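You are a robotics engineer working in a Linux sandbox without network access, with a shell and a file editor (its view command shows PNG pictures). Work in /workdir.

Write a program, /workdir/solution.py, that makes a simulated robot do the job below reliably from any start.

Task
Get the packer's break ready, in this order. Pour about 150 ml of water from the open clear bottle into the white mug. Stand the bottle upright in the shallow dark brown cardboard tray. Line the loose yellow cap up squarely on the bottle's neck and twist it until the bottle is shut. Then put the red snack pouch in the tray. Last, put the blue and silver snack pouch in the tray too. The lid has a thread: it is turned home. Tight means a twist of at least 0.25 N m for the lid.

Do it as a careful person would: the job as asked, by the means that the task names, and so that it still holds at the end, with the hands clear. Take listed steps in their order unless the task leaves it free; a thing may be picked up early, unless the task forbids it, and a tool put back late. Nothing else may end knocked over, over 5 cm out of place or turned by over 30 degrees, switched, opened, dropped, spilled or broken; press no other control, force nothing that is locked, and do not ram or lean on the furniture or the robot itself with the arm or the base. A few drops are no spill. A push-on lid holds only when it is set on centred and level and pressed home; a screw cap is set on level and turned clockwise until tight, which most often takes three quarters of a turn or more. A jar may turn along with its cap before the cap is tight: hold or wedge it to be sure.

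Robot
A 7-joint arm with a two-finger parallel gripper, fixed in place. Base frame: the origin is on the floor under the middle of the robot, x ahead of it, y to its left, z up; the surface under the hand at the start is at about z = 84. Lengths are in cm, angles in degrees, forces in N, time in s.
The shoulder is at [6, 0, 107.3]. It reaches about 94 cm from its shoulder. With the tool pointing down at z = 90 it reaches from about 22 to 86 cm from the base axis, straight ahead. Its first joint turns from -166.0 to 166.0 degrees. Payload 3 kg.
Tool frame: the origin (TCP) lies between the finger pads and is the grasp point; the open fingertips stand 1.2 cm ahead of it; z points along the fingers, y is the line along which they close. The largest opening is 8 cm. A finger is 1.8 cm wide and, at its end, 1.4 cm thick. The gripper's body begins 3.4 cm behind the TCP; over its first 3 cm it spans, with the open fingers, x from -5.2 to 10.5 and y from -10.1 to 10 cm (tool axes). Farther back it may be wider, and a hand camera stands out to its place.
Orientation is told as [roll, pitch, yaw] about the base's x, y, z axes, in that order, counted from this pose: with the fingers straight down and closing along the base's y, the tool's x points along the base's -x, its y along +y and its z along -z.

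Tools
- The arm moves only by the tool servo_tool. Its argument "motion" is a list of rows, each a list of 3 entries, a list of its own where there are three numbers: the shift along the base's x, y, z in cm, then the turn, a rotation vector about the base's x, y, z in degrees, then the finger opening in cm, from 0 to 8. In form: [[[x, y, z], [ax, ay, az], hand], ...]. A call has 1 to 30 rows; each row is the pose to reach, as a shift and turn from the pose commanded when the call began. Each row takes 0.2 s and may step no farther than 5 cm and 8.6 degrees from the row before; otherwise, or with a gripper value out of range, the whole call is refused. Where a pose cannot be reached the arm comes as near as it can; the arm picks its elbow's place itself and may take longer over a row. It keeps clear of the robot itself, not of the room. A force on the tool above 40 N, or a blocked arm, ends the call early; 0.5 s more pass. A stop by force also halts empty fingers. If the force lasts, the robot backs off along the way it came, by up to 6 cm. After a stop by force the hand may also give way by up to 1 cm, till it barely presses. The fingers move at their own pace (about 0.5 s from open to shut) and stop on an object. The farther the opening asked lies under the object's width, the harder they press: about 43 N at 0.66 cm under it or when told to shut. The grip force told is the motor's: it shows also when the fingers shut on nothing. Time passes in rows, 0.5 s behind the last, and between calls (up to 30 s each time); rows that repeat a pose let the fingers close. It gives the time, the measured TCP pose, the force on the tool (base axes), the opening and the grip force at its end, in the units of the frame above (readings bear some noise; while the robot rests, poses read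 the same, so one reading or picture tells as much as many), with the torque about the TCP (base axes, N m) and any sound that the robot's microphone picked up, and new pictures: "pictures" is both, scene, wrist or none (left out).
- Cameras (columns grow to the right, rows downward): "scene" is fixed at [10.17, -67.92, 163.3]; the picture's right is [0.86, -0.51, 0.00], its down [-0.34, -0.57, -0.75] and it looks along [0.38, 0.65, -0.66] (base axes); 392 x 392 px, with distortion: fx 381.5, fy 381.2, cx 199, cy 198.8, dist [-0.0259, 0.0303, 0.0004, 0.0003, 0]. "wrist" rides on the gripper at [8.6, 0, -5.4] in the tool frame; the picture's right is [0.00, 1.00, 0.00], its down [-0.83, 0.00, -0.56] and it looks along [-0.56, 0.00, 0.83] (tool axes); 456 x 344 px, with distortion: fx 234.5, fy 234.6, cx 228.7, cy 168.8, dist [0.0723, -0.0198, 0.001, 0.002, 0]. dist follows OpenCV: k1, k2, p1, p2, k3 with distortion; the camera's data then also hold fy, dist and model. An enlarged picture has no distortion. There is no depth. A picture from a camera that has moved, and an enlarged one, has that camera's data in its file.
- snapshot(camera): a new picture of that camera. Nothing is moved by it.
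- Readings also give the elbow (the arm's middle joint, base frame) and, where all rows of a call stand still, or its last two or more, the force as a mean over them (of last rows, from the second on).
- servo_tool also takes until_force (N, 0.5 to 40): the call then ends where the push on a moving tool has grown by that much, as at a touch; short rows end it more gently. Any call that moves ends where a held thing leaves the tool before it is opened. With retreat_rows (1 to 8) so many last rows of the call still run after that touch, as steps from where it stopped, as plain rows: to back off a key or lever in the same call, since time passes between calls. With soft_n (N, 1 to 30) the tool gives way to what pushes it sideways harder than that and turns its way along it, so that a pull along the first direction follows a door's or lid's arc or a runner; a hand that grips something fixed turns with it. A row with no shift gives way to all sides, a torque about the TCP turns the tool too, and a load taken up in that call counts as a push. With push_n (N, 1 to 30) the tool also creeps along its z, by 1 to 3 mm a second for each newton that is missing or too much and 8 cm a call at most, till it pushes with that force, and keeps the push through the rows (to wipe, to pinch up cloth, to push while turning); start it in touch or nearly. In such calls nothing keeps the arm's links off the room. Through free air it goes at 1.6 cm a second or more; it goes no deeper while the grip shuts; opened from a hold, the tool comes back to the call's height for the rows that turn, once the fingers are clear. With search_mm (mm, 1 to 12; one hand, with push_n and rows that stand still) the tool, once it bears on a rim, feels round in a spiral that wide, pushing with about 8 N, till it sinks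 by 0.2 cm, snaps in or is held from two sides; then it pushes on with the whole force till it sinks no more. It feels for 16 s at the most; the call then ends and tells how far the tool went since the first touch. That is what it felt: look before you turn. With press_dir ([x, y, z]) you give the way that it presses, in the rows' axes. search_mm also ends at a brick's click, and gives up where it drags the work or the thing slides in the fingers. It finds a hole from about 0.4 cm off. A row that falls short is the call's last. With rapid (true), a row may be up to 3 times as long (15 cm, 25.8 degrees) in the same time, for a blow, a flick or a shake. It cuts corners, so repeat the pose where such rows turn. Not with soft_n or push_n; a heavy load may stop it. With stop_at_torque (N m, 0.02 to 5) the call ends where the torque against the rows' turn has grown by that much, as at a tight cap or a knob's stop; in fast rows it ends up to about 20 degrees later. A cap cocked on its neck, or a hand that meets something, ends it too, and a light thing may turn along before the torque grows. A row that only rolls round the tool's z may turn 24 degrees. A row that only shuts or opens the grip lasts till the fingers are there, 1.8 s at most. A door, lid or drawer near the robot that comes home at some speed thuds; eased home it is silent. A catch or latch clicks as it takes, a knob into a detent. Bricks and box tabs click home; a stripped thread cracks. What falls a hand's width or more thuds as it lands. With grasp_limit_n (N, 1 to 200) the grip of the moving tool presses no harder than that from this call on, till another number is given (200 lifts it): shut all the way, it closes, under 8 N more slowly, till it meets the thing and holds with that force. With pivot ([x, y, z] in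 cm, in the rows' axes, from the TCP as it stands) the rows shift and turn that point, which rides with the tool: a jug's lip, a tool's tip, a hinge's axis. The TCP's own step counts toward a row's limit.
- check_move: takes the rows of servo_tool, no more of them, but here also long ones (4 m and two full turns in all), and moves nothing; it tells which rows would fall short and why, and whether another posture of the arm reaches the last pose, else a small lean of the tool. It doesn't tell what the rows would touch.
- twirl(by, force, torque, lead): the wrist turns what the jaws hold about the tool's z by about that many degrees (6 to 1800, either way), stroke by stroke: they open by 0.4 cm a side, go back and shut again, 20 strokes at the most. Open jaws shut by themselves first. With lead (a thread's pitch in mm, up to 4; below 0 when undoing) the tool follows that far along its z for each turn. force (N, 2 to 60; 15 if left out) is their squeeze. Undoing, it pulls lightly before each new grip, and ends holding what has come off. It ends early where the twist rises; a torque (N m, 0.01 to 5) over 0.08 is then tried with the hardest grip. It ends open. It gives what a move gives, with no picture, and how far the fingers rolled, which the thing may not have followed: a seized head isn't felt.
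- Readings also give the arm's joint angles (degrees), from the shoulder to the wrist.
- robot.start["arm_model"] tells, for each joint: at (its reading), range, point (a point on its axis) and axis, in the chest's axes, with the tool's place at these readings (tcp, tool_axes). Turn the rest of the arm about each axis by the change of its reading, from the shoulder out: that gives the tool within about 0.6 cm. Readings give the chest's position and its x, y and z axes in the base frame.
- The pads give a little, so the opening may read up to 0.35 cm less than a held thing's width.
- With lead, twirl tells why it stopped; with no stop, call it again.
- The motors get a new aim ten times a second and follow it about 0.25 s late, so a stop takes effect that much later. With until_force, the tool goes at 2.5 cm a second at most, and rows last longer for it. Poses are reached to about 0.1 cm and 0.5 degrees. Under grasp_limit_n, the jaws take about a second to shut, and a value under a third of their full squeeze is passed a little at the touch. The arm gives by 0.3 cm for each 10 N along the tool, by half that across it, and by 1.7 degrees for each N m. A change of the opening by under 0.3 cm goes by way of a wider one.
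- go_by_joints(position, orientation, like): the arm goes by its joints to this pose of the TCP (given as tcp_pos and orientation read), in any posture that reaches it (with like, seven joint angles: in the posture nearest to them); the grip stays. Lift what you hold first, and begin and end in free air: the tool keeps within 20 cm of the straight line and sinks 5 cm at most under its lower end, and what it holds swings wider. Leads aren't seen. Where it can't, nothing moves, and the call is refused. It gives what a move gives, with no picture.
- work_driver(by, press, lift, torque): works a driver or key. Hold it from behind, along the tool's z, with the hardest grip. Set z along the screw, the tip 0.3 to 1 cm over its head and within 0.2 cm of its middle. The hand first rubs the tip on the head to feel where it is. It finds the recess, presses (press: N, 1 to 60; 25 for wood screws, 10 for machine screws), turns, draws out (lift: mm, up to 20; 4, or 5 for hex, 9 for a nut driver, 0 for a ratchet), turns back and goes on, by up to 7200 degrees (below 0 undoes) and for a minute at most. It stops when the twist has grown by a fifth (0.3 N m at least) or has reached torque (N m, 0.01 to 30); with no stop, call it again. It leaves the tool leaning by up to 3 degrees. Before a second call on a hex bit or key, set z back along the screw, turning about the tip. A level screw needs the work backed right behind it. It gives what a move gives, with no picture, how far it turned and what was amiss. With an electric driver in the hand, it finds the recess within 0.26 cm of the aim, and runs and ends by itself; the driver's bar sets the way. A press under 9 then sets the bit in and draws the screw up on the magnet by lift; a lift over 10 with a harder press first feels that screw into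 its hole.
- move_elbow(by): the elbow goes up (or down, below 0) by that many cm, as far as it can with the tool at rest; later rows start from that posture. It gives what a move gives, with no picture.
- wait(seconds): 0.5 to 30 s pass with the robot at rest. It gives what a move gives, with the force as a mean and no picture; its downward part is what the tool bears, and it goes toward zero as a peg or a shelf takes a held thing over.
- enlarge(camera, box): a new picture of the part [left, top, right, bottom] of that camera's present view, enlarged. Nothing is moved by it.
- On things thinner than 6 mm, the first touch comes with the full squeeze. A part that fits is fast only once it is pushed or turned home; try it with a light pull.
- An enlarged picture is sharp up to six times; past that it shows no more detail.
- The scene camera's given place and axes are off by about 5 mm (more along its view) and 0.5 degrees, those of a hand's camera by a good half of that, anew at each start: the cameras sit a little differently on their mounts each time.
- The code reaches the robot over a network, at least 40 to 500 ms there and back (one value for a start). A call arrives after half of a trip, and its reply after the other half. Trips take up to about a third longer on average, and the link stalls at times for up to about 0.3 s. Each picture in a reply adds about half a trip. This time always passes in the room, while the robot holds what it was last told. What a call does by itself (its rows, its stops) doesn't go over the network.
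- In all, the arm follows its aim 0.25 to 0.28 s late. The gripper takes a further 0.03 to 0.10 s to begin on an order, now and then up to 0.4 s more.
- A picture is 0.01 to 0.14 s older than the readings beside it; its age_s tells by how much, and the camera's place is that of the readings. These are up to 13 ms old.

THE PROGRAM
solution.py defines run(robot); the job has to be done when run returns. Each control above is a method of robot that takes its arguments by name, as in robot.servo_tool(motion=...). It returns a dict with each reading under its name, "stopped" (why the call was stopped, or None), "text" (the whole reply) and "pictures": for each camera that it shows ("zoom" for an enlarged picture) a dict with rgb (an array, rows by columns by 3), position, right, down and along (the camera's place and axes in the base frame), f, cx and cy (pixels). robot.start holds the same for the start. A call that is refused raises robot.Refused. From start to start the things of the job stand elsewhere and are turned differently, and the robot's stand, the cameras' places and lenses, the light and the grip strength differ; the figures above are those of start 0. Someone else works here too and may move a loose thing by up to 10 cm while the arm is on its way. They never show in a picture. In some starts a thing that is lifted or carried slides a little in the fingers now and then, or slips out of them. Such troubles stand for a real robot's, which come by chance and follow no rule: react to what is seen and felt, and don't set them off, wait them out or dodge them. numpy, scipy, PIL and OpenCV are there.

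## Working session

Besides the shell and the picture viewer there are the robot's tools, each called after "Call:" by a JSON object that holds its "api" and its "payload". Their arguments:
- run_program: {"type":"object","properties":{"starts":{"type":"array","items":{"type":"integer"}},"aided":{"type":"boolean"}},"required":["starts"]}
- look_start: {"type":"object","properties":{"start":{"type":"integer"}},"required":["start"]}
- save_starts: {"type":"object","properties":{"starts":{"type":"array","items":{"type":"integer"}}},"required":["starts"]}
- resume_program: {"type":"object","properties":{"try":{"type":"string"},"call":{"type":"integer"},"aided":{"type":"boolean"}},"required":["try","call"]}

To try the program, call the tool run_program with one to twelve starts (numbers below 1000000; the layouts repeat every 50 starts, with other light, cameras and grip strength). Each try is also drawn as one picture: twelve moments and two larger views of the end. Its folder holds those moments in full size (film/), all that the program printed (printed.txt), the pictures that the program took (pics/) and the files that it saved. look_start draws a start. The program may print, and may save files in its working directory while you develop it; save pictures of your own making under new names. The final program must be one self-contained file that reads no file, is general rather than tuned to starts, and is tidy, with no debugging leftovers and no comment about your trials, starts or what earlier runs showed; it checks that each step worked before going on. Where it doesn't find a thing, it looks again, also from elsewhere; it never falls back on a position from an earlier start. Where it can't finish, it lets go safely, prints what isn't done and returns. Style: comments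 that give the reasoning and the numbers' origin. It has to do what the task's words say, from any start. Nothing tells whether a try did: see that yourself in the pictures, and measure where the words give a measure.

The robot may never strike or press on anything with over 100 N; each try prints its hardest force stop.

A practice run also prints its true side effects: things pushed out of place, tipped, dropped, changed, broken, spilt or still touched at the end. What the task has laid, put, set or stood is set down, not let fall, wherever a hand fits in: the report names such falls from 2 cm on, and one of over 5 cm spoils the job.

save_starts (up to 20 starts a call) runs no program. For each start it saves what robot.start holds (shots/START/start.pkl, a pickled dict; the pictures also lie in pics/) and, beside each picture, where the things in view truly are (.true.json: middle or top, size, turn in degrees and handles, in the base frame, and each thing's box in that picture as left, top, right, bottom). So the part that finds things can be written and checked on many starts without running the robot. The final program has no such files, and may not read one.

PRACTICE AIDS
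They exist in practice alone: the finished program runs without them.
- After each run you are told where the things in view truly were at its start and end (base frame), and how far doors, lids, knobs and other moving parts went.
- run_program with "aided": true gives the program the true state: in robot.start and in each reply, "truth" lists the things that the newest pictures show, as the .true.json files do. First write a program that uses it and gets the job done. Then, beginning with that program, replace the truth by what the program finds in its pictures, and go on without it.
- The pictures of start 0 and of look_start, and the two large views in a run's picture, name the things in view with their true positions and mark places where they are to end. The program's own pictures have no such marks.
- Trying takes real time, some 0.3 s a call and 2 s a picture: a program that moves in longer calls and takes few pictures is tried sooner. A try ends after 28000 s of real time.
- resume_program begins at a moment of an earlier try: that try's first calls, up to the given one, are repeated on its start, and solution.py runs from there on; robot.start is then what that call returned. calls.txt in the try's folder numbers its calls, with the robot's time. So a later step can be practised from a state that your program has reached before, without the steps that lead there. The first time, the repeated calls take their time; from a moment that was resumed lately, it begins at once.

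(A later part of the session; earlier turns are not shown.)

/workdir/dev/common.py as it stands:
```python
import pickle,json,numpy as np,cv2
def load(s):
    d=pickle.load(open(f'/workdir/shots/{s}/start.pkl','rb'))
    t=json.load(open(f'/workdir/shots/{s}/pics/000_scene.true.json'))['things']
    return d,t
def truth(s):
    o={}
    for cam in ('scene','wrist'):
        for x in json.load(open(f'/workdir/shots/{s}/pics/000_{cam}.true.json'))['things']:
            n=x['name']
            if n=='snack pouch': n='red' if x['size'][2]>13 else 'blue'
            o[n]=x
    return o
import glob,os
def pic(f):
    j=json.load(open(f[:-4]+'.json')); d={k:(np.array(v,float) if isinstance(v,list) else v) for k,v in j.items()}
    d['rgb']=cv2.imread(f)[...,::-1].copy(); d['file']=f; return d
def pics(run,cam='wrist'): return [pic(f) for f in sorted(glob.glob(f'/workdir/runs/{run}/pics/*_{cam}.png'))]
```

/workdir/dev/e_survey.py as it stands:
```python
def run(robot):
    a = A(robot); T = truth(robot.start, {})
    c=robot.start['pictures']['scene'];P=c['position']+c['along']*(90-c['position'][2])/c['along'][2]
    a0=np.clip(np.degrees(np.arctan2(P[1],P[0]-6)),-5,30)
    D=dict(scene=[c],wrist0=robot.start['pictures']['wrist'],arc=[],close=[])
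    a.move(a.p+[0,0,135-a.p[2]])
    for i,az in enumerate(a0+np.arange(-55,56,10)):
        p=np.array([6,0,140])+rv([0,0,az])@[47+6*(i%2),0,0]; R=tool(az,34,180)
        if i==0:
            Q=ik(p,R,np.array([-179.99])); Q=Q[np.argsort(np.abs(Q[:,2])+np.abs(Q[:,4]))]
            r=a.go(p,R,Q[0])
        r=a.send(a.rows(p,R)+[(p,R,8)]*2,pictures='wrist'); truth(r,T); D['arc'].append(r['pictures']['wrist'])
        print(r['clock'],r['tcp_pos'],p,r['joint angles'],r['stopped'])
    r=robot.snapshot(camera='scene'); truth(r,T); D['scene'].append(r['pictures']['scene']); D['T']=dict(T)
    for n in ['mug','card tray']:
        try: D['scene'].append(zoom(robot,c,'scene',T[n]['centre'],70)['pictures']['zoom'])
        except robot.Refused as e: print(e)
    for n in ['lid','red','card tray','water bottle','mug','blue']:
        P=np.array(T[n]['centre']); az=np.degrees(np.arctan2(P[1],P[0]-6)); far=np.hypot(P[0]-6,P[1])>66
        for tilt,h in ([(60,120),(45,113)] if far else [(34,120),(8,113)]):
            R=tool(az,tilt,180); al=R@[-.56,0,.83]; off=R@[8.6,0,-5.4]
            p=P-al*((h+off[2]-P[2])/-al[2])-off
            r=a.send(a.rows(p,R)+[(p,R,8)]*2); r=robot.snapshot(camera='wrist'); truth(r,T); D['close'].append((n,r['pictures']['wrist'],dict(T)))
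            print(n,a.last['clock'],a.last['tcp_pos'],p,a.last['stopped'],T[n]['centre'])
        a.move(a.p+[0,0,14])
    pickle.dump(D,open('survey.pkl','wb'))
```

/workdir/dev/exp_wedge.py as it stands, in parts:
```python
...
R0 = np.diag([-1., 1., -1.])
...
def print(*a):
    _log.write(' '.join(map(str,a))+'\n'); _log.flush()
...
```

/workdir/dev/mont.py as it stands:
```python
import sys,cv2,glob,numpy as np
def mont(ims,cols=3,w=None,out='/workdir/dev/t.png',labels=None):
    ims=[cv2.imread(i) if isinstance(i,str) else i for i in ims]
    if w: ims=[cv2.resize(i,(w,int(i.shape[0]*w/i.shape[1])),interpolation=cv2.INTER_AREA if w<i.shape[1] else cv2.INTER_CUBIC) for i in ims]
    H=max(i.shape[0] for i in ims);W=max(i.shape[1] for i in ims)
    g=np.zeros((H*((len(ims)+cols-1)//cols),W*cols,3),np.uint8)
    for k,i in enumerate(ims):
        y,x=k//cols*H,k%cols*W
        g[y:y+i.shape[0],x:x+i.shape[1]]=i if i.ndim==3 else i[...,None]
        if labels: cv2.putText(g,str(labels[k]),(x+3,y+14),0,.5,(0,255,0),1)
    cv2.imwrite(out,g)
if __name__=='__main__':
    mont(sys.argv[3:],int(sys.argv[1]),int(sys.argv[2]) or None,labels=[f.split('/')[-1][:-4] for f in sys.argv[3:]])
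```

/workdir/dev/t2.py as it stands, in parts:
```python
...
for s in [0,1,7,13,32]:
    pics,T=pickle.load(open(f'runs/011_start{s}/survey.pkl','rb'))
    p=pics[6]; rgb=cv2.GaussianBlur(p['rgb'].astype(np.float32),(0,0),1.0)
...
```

View /workdir/dev/t.png

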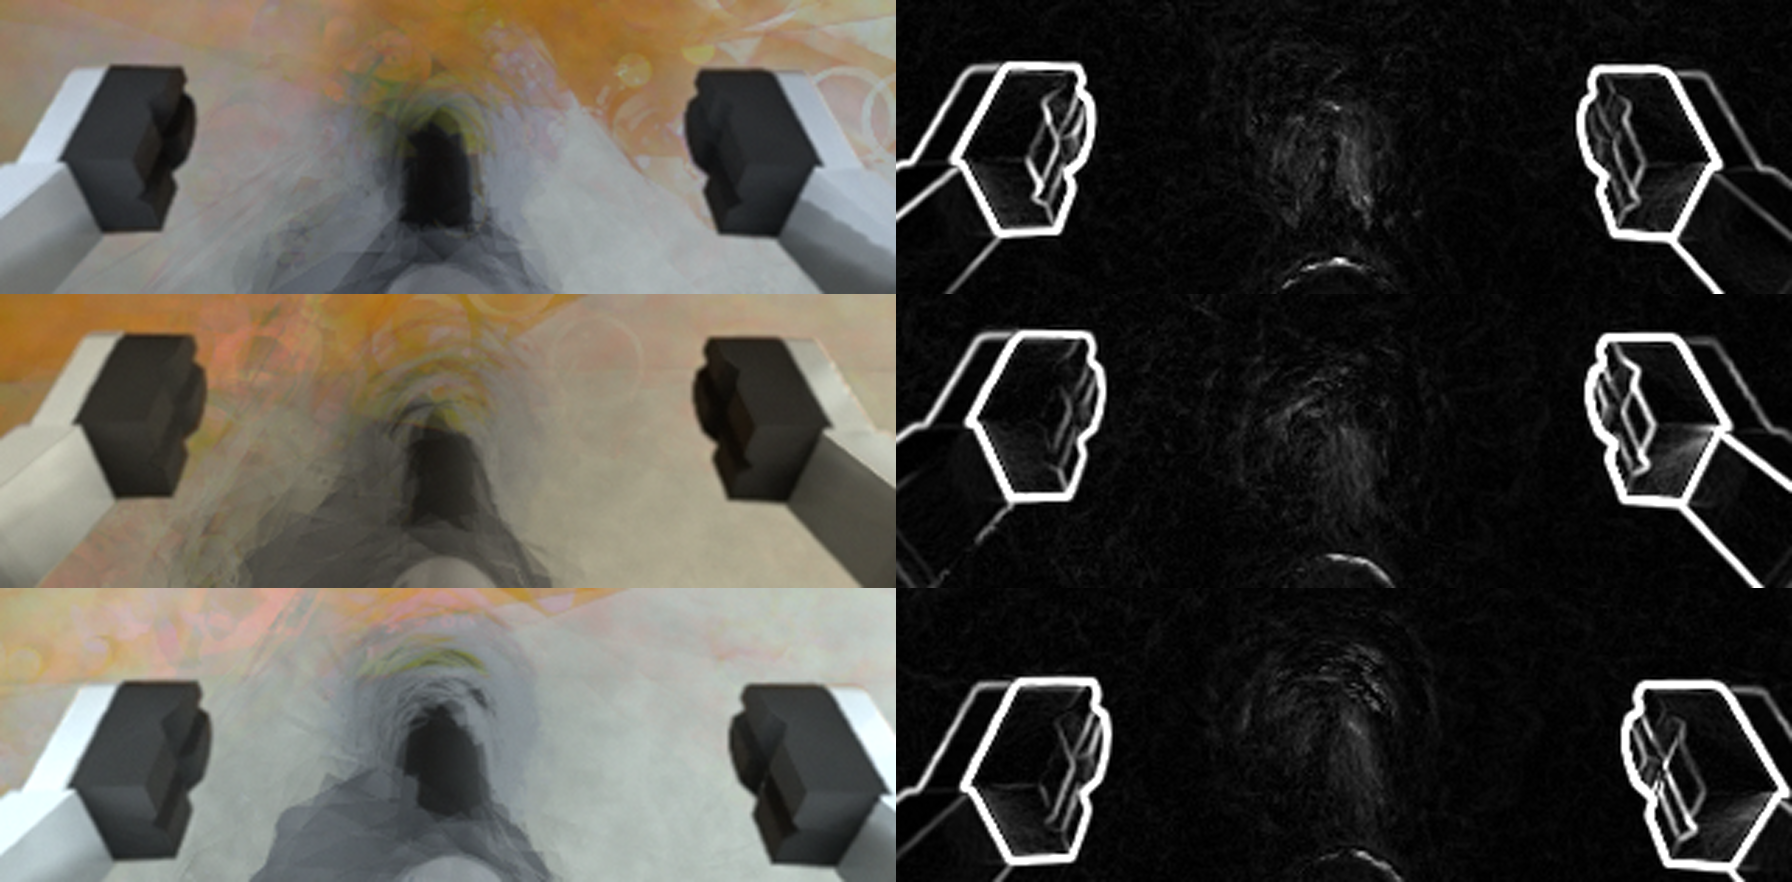

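```bash
cd /workdir && cat > dev/t5.py <<'E'
import sys,time; sys.path.insert(0,'dev')
from common import *
from mont import mont
from scipy.optimize import minimize, least_squares
from scipy.spatial.transform import Rotation as Rot
from scipy import ndimage as ndi
np.set_printoptions(precision=2,suppress=True,linewidth=150)
def lens(c,d):
    z=np.maximum(d[...,2],1e-3); x=d[...,0]/z; y=d[...,1]/z
    k1,k2,p1,p2,_=c.get('dist',[0]*5); r=np.minimum(x*x+y*y,2.5); g=1+k1*r+k2*r*r
    return np.stack([c['cx']+c['f']*(x*g+2*p1*x*y+p2*(r+2*x*x)),c['cy']+c.get('fy',c['f'])*(y*g+p1*(r+2*y*y)+2*p2*x*y)],-1)
def cam(c,P): return (P-c['position'])@np.array([c['right'],c['down'],c['along']]).T
def corr(d,x): return (d-x[:3])@Rot.from_rotvec(np.radians(x[3:])).as_matrix()
def samp(E,uv): return ndi.map_coordinates(E,[uv[...,1],uv[...,0]],order=1,mode='nearest')
d0,_=load(0); w=d0['pictures']['wrist']; R0=np.diag([-1.,1,-1])
TC=dict(position=R0@(w['position']-d0['tcp_pos']),right=R0@w['right'],down=R0@w['down'],along=R0@w['along']); 
def pads(A,c,g=(.88,1.2,-.6,5.1),free=False):
    L=np.median([np.log(a.mean(-1)+8) for a in A],0).astype(np.float32)
    t=np.linspace(.15,.85,8)[:,None,None,None]
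    def sc(x,E,e):
        h,zt,zb,yo=g if not free else (x[4],g[1],x[5],g[3])
        C=np.array([[[h,4*s,zt],[h,yo*s,zt],[h,yo*s,zb],[-h,yo*s,zb],[-h,4*s,zb]][::s] for s in (1,-1)])
        U=lens(c,corr(cam(TC,C),np.r_[x[:3],0,0,x[3]])); D=np.diff(U,axis=1); N=D[...,::-1]*[1,-1]; N/=np.linalg.norm(N,axis=-1,keepdims=True)
        P=U[:,:-1]+t*D
        return -np.tanh(samp(E,P+e*N)-samp(E,P-e*N)).mean()
    x=np.r_[np.zeros(4),[g[0],g[2]] if free else []]
    for e in (6,3,1):
        E=cv2.GaussianBlur(L,(0,0),e*.7)
        r=minimize(sc,x,(E,e),'Nelder-Mead',options=dict(initial_simplex=x+np.r_[np.zeros((1,len(x))),np.diag(([.04*e]*3+[.3]+[.02,.02])[:len(x)])],xatol=.002,fatol=1e-4)); x=r.x
        if free and e>1: x[4:]=g[0],g[2]
    return x,r.fun
if __name__=='__main__':
  print(TC)
  for s in [0,16,19,32,34,1,7,36]:
    P=pics(f'012_start{s}')[1:13]; print(s,*pads([p['rgb'] for p in P],P[0],free=True))
    if s in (1,7,36): continue
    D=pickle.load(open(f'runs/012_start{s}/survey.pkl','rb')); T=D['close'][-1][2]; obs=[]
    m=T['mug']; y=np.radians(m['yaw']); M=np.array([m['centre'][0]-1.9*np.cos(y),m['centre'][1]-1.9*np.sin(y),93.4]); C=np.array([*T['lid']['centre'][:2],84.65])
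    a=np.linspace(0,2*np.pi,48,endpoint=False); circ=np.c_[np.cos(a),np.sin(a),0*a]
    for c in D['arc']+[x[1] for x in D['close']]:
        rgb=c['rgb'].astype(np.float32)
        for k,(P0,E) in enumerate([(M,rgb.min(-1)),(C,rgb[...,1]-rgb[...,2])]):
            u=lens(c,cam(c,P0)); 
            if not(40<u[0]<416 and 30<u[1]<205): continue
            if k==0: f=lambda x:-(2*samp(E,lens(c,cam(c,P0+3.68*circ))+x)-samp(E,lens(c,cam(c,P0+4.2*circ))+x)-samp(E,lens(c,cam(c,P0+3.16*circ))+x)).mean()
            else: f=lambda x:-np.minimum(samp(E,lens(c,cam(c,np.r_[P0+1.6*circ+[0,0,.6],P0+1.6*circ-[0,0,.6]]))+x),70).mean()
            x=min(((i,j) for i in range(-7,8) for j in range(-7,8)),key=lambda x:f(np.array(x))); x=minimize(f,np.array(x)+.3,method='Nelder-Mead').x
            obs.append((cam(c,P0),u+x))
    d=np.array([o[0] for o in obs]);u=np.array([o[1] for o in obs])
    r=least_squares(lambda x:(lens(c,corr(d,x))-u).ravel(),np.zeros(6),loss='soft_l1',f_scale=.4); print('   truth',r.x,len(obs),np.median(np.abs(r.fun)))
  X=[]
  for s in range(40):
    c=load(s)[0]['pictures']['wrist']; x,f=pads([c['rgb']],c); X.append([*x,f])
  X=np.array(X); print(X.mean(0),np.median(X,0),X.std(0))
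E
python3 dev/t5.py
```

```text
{'position': array([ 8.62, -0.04, -5.39]), 'right': array([-0.,  1.,  0.]), 'down': array([-0.83, -0.  , -0.56]), 'along': array([-0.56, -0.  ,  0.83])}
0 [ 0.12 -0.38 -0.58 -0.28  0.98 -0.25] -0.6253422498703003
   truth [-0.32 -0.15 -0.24 -0.04  0.41 -0.31] 14 0.4821132785702389
16 [ 0.17 -0.12  0.04  0.52  0.9  -0.54] -0.30557146668434143
   truth [ 0.1  -0.22  0.07 -0.33  0.34  0.22] 16 0.21161378643824946
19 [-0.35 -0.59  0.02 -0.18  0.97 -0.27] -0.6164156198501587
   truth [-0.31 -0.43  0.42 -0.15 -0.29 -0.11] 24 0.30317365776230076
32 [ 0.32 -0.49 -0.64 -0.28  0.99 -0.23] -0.6207694411277771
   truth [ 0.14 -0.34 -0.35 -0.25  0.12 -0.53] 12 0.07824073958815347
34 [-0.04 -0.41 -0.34 -0.02  0.84 -0.43] -0.555287778377533
   truth [-0.03 -0.29  0.07  0.11  0.21 -0.05] 11 0.37280413247994204
1 [-0.04  0.19 -0.48 -0.23  0.75 -0.49] -0.48595091700553894
7 [ 0.46 -0.04 -0.12  0.2   0.75 -0.52] -0.5185292959213257
36 [ 0.26 -0.19 -0.54  0.03  0.89 -0.51] -0.2888491451740265
[ 0.01 -0.08 -0.45 -0.74 -0.31] [ 0.   -0.09 -0.39 -0.61 -0.31] [0.21 0.21 0.37 1.1  0.04]
```

```bash
cd /workdir && cat > dev/t6.py <<'E'
from t5 import *
TC['position']=np.array([8.6,0,-5.4])
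for g in [(.98,1.15,-.3,4.93)]:
  for s in [0,16,19,32,34,1,7,36]:
    P=pics(f'012_start{s}')[1:13]; print(s,*pads([p['rgb'] for p in P],P[0],g),*pads([load(s)[0]['pictures']['wrist']['rgb']],P[0],g))
  X=[];M=[]
  for s in range(40):
    d=load(s)[0];c=d['pictures']['wrist']; x,f=pads([c['rgb']],c,g); X.append([*x,f])
    R=Rot.from_euler('xyz',d['orientation'],degrees=True).as_matrix()@R0; M.append([*(R.T@(c['position']-d['tcp_pos'])),*(R.T@c['along']),c['f'],c['cx'],c['cy'],c['dist'][0]])
  X=np.array(X); print(X.mean(0),np.median(X,0),X.std(0)); np.set_printoptions(precision=4);print(np.mean(M,0),np.std(M,0))
E
python3 dev/t6.py
```

```text
0 [ 0.08 -0.26 -0.34 -0.28] -0.5808998346328735 [ 0.11 -0.26 -0.32  0.05] -0.42300331592559814
16 [ 0.13 -0.07  0.25  0.38] -0.6055253744125366 [ 0.13 -0.08  0.26  0.4 ] -0.5348870754241943
19 [-0.38 -0.47  0.25 -0.25] -0.5906409025192261 [ 0.68 -0.41 -0.69  6.75] -0.21913117170333862
32 [ 0.27 -0.33 -0.4  -0.28] -0.5849407911300659 [ 0.26 -0.36 -0.38 -0.59] -0.40032854676246643
34 [-0.08 -0.41 -0.17 -0.01] -0.7059639096260071 [-0.08 -0.4  -0.17 -0.13] -0.6417695879936218
1 [-0.07  0.13 -0.38 -0.26] -0.553305447101593 [-0.06  0.13 -0.37 -0.16] -0.45733633637428284
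7 [ 0.42 -0.11 -0.01  0.21] -0.658570408821106 [ 0.44 -0.08 -0.01  0.57] -0.41197431087493896
36 [ 0.23 -0.15 -0.35  0.1 ] -0.5870656967163086 [ 0.22 -0.17 -0.34 -0.11] -0.48754382133483887
[ 0.03 -0.14 -0.03  0.07 -0.45] [ 0.02 -0.16  0.02 -0.03 -0.45] [0.19 0.18 0.37 1.21 0.08]
[  8.6383  -0.0065  -5.3853  -0.5624   0.0001   0.8269 234.5    228.7    168.8      0.0723] [0.0748 0.0391 0.0397 0.0007 0.0011 0.0005 0.     0.     0.     0.    ]
```

```bash
cd /workdir
cat > dev/t6.py <<'E'
from t5 import *
import matplotlib; 
E
python3 dev/t6.py 2>&1 | tail -1; cat > dev/t6.py <<'E'
from t5 import *
sets=[]
for s in [0,16,19,32,34]:
    D=pickle.load(open(f'runs/012_start{s}/survey.pkl','rb')); sets.append((s,D['arc']+[c[1] for c in D['close']],D['close'][-1][2]))
for s in [1,2,6,7,9,13,15,36]:
    P,T=pickle.load(open(f'runs/011_start{s}/survey.pkl','rb')); sets.append((s,P[1:8],T))
im=np.full((700,1500,3),255,np.uint8)
cols=dict(bench=(0,120,200),lid=(0,200,200),tray=(40,40,40),cream=(0,200,0),red=(0,0,255),blue=(255,0,0),mug=(200,0,200))
rng=np.random.default_rng(0)
for s,P,T in sets:
    A=np.array([p['rgb'] for p in P],np.float32).reshape(-1,3)[::7]
    grey=np.median(A[(A.min(1)>.65*A.max(1))&(A.min(1)>45)],0); b=np.median(A[(A[:,0]>2.5*A[:,2]+15)],0)
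    print(s,grey/grey[1],b,(b/grey)/(b/grey)[0])
    for c in P:
        rgb=cv2.GaussianBlur(c['rgb'].astype(np.float32),(0,0),.7)/grey; m=(rgb[...,0]>2.5*rgb[...,2]+.15); b=np.median(rgb[m],0); rgb/=b[0]; 
        pts=dict(lid=[(*T['lid']['centre'][:2],84.7)]*3 if 'lid' in T else [],tray=[np.r_[T['card tray']['centre'][:2]+rng.uniform(-4,4,2),89] for _ in range(5)],cream=[(*T['red']['centre'][:2],96)]*3,red=[(*T['red']['centre'][:2],85)]*2,blue=[(*T['blue']['centre'][:2],93.5)]*3,mug=[(*T['mug']['centre'][:2],93.4)]*2,
          bench=[np.r_[np.array(T['card tray']['centre'][:2])*t+np.array(T['water bottle']['centre'][:2])*(1-t)+rng.uniform(-6,6,2),84] for t in np.linspace(.3,.5,8)])
        for k,v in pts.items():
            for p in v:
                u=lens(c,cam(c,np.array(p)+rng.normal(0,.15,3)))
                if not(5<u[0]<450 and 5<u[1]<220): continue
                r,g,bl=rgb[int(u[1]+.5),int(u[0]+.5)]; mx=max(r,g,bl)
                hue=np.degrees(np.arctan2(.866*(g-bl),r-(g+bl)/2))-np.degrees(np.arctan2(.866*(b[1]-b[2]),b[0]-(b[1]+b[2])/2)); sat=1-min(r,g,bl)/mx
                if k=='blue': hue=(hue%360)/4
                cv2.circle(im,(int(400+hue*8),int(650-sat*600)),2,cols[k],-1); cv2.circle(im,(int(850+mx*250),int(650-sat*600)),2,cols[k],-1)
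for h in range(-40,50,10): cv2.putText(im,str(h),(400+h*8-8,680),0,.4,(0,0,0)); cv2.line(im,(400+h*8,50),(400+h*8,650),(200,200,200))
for v in np.arange(0,2.6,.5): cv2.putText(im,str(v),(int(850+v*250)-8,680),0,.4,(0,0,0)); cv2.line(im,(int(850+v*250),50),(int(850+v*250),650),(200,200,200))
for v in range(11): cv2.putText(im,str(v/10),(5,650-v*60),0,.4,(0,0,0)); cv2.line(im,(30,650-v*60),(1500,650-v*60),(200,200,200))
cv2.imwrite('dev/t.png',im)
E
python3 dev/t6.py
```

```text
ModuleNotFoundError: No module named 'matplotlib'
0 [0.98 1.   0.98] [74. 48.  9.] [1.   0.63 0.12]
16 [1.02 1.   0.94] [83. 50.  9.] [1.   0.62 0.12]
19 [0.96 1.   0.96] [82. 55. 11.] [1.   0.64 0.13]
32 [1.   1.   0.95] [76. 47.  8.] [1.   0.62 0.11]
34 [1.01 1.   0.94] [75. 46.  8.] [1.   0.62 0.12]
1 [1.02 1.   0.87] [71. 42.  5.] [1.   0.61 0.08]
2 [1.03 1.   0.98] [85. 52. 10.] [1.   0.63 0.12]
6 [0.97 1.   1.  ] [99. 66. 16.] [1.   0.65 0.16]
7 [1.08 1.   0.86] [96. 55.  8.] [1.   0.62 0.1 ]
9 [1.   1.   0.97] [66. 42.  7.] [1.   0.64 0.11]
13 [0.98 1.   0.92] [72. 45.  7.] [1.   0.61 0.1 ]
15 [1.07 1.   0.9 ] [81. 47.  7.] [1.   0.62 0.1 ]
36 [1.03 1.   0.91] [90. 55.  9.] [1.   0.63 0.11]
```

View /workdir/dev/t.png

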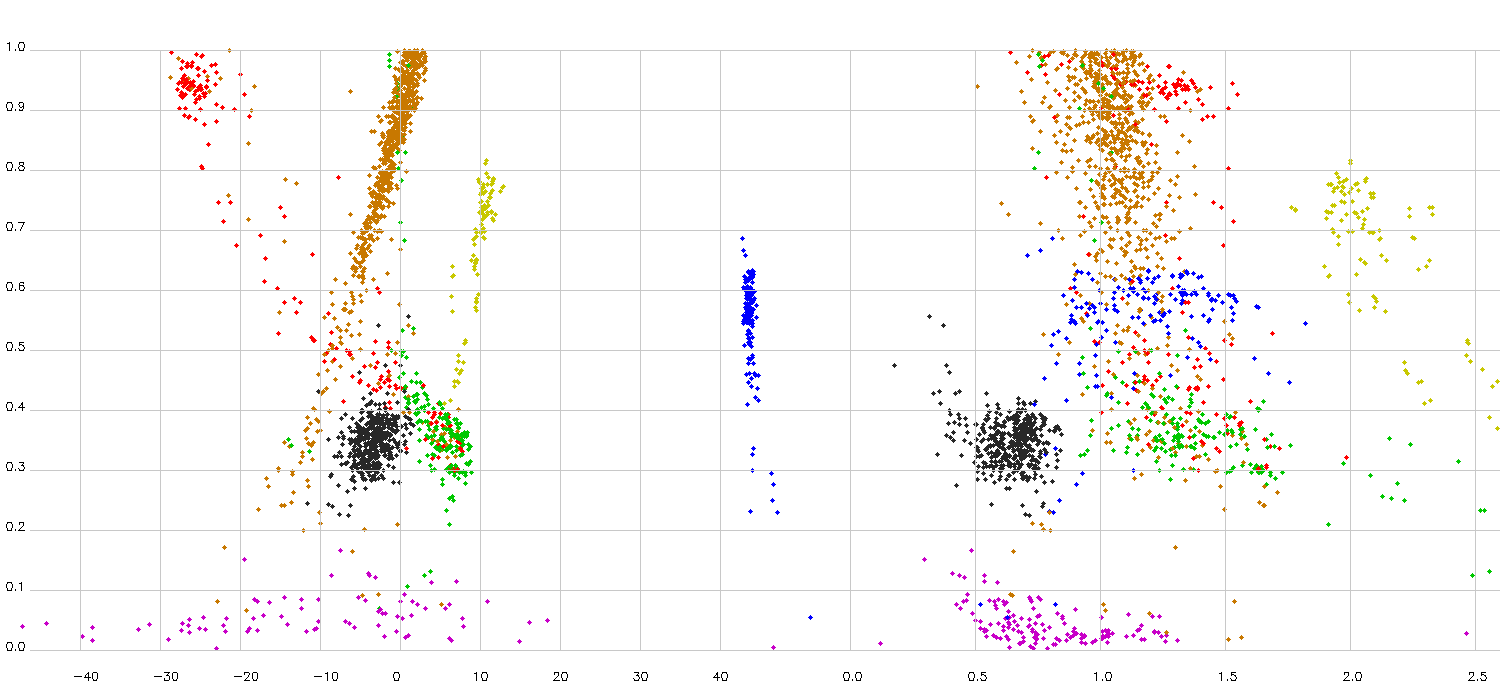

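```bash
cd /workdir
cat > dev/t7.py <<'E'
from t5 import *
TC['position']=np.array([8.64,0,-5.385])
def ramp(x,a,b): return np.clip((x-a)/(b-a),0,1)
def paints(c,grey):
    rgb=cv2.GaussianBlur(c['rgb'].astype(np.float32),(0,0),.6)/grey; r,g,b=np.moveaxis(rgb,-1,0)
    hue=np.degrees(np.arctan2(.866*(g-b),r-(g+b)/2)); sat=1-rgb.min(-1)/(rgb.max(-1)+1e-3); tint=hue-35.2-21*(sat-.88)
    return np.maximum(ramp(np.abs(tint),4,8),ramp(sat,.3,.2)), ramp(b-r,0,.15)
sets=[]
for s in [0,16,19,32,34]:
    D=pickle.load(open(f'runs/012_start{s}/survey.pkl','rb')); P=D['arc']+[c[1] for c in D['close']]*2
    if s==34: P+=[c[1] for c in pickle.load(open(f'runs/013_start{s}/p.pkl','rb'))]*6
    sets.append((s,P,D['close'][-1][2],D['arc']))
for s in [1,2,6,7,9,13,15,36]:
    P,T=pickle.load(open(f'runs/011_start{s}/survey.pkl','rb')); Q=P[1:8]
    if s==13: Q=Q+[c[1] for c in pickle.load(open(f'runs/013_start{s}/p.pkl','rb'))]*6
    sets.append((s,Q,T,P[1:8]))
G=np.stack(np.meshgrid(np.arange(-4.5,4.51,.15),np.arange(-4.5,4.51,.15),np.arange(.25,14.5,.5),indexing='ij'),-1)
out={n:np.zeros(G.shape[:3]) for n in ('red','blue')}; cnt={n:0 for n in out}
for s,P,T,arc in sets:
    x,f=pads([p['rgb'] for p in arc],arc[0],(.98,1.15,-.3,4.93)); x=np.r_[x[:3],0,0,x[3]]
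    A=np.array([p['rgb'] for p in arc],np.float32).reshape(-1,3)[::7]; grey=np.median(A[(A.min(1)>.65*A.max(1))&(A.min(1)>45)],0)
    for c in P:
        nb,bl=paints(c,grey); h,w=nb.shape
        for n in out:
            W=G@Rot.from_euler('z',T[n]['yaw'],degrees=True).as_matrix().T+[*T[n]['centre'][:2],84]
            u=lens(c,corr(cam(c,W),x))
            if u[...,0].min()<-20 or u[...,0].max()>w+20 or u[...,1].min()<-20 or u[...,1].max()>h+20: continue
            out[n]+=1-ndi.map_coordinates(nb,[u[...,1],u[...,0]],order=1,cval=1); cnt[n]+=1
print(cnt); pickle.dump((G,out,cnt),open('dev/hull.pkl','wb'))
ims=[];lab=[]
for n,ks in (('red',[1,5,9,13,16,19,21,23,25,27]),('blue',[1,5,9,11,13,15,17,19,20,21])):
    for k in ks:
        im=cv2.applyColorMap((255*np.clip(1-out[n][:,:,k]/cnt[n]/.2,0,1)).astype(np.uint8).T[::-1],cv2.COLORMAP_TURBO); im=cv2.resize(im,(305,305),interpolation=cv2.INTER_LINEAR)
        for i in range(-4,5): p=int(152+i/.15*5); cv2.line(im,(p,0),(p,304),(255,255,255) if i==0 else (90,90,90)); cv2.line(im,(0,p),(304,p),(255,255,255) if i==0 else (90,90,90))
        ims.append(im); lab.append('%s z=%.2f'%(n,G[0,0,k,2]))
mont(ims,5,labels=lab)
E
python3 dev/t7.py
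```

```text
{'red': 140, 'blue': 118}
```

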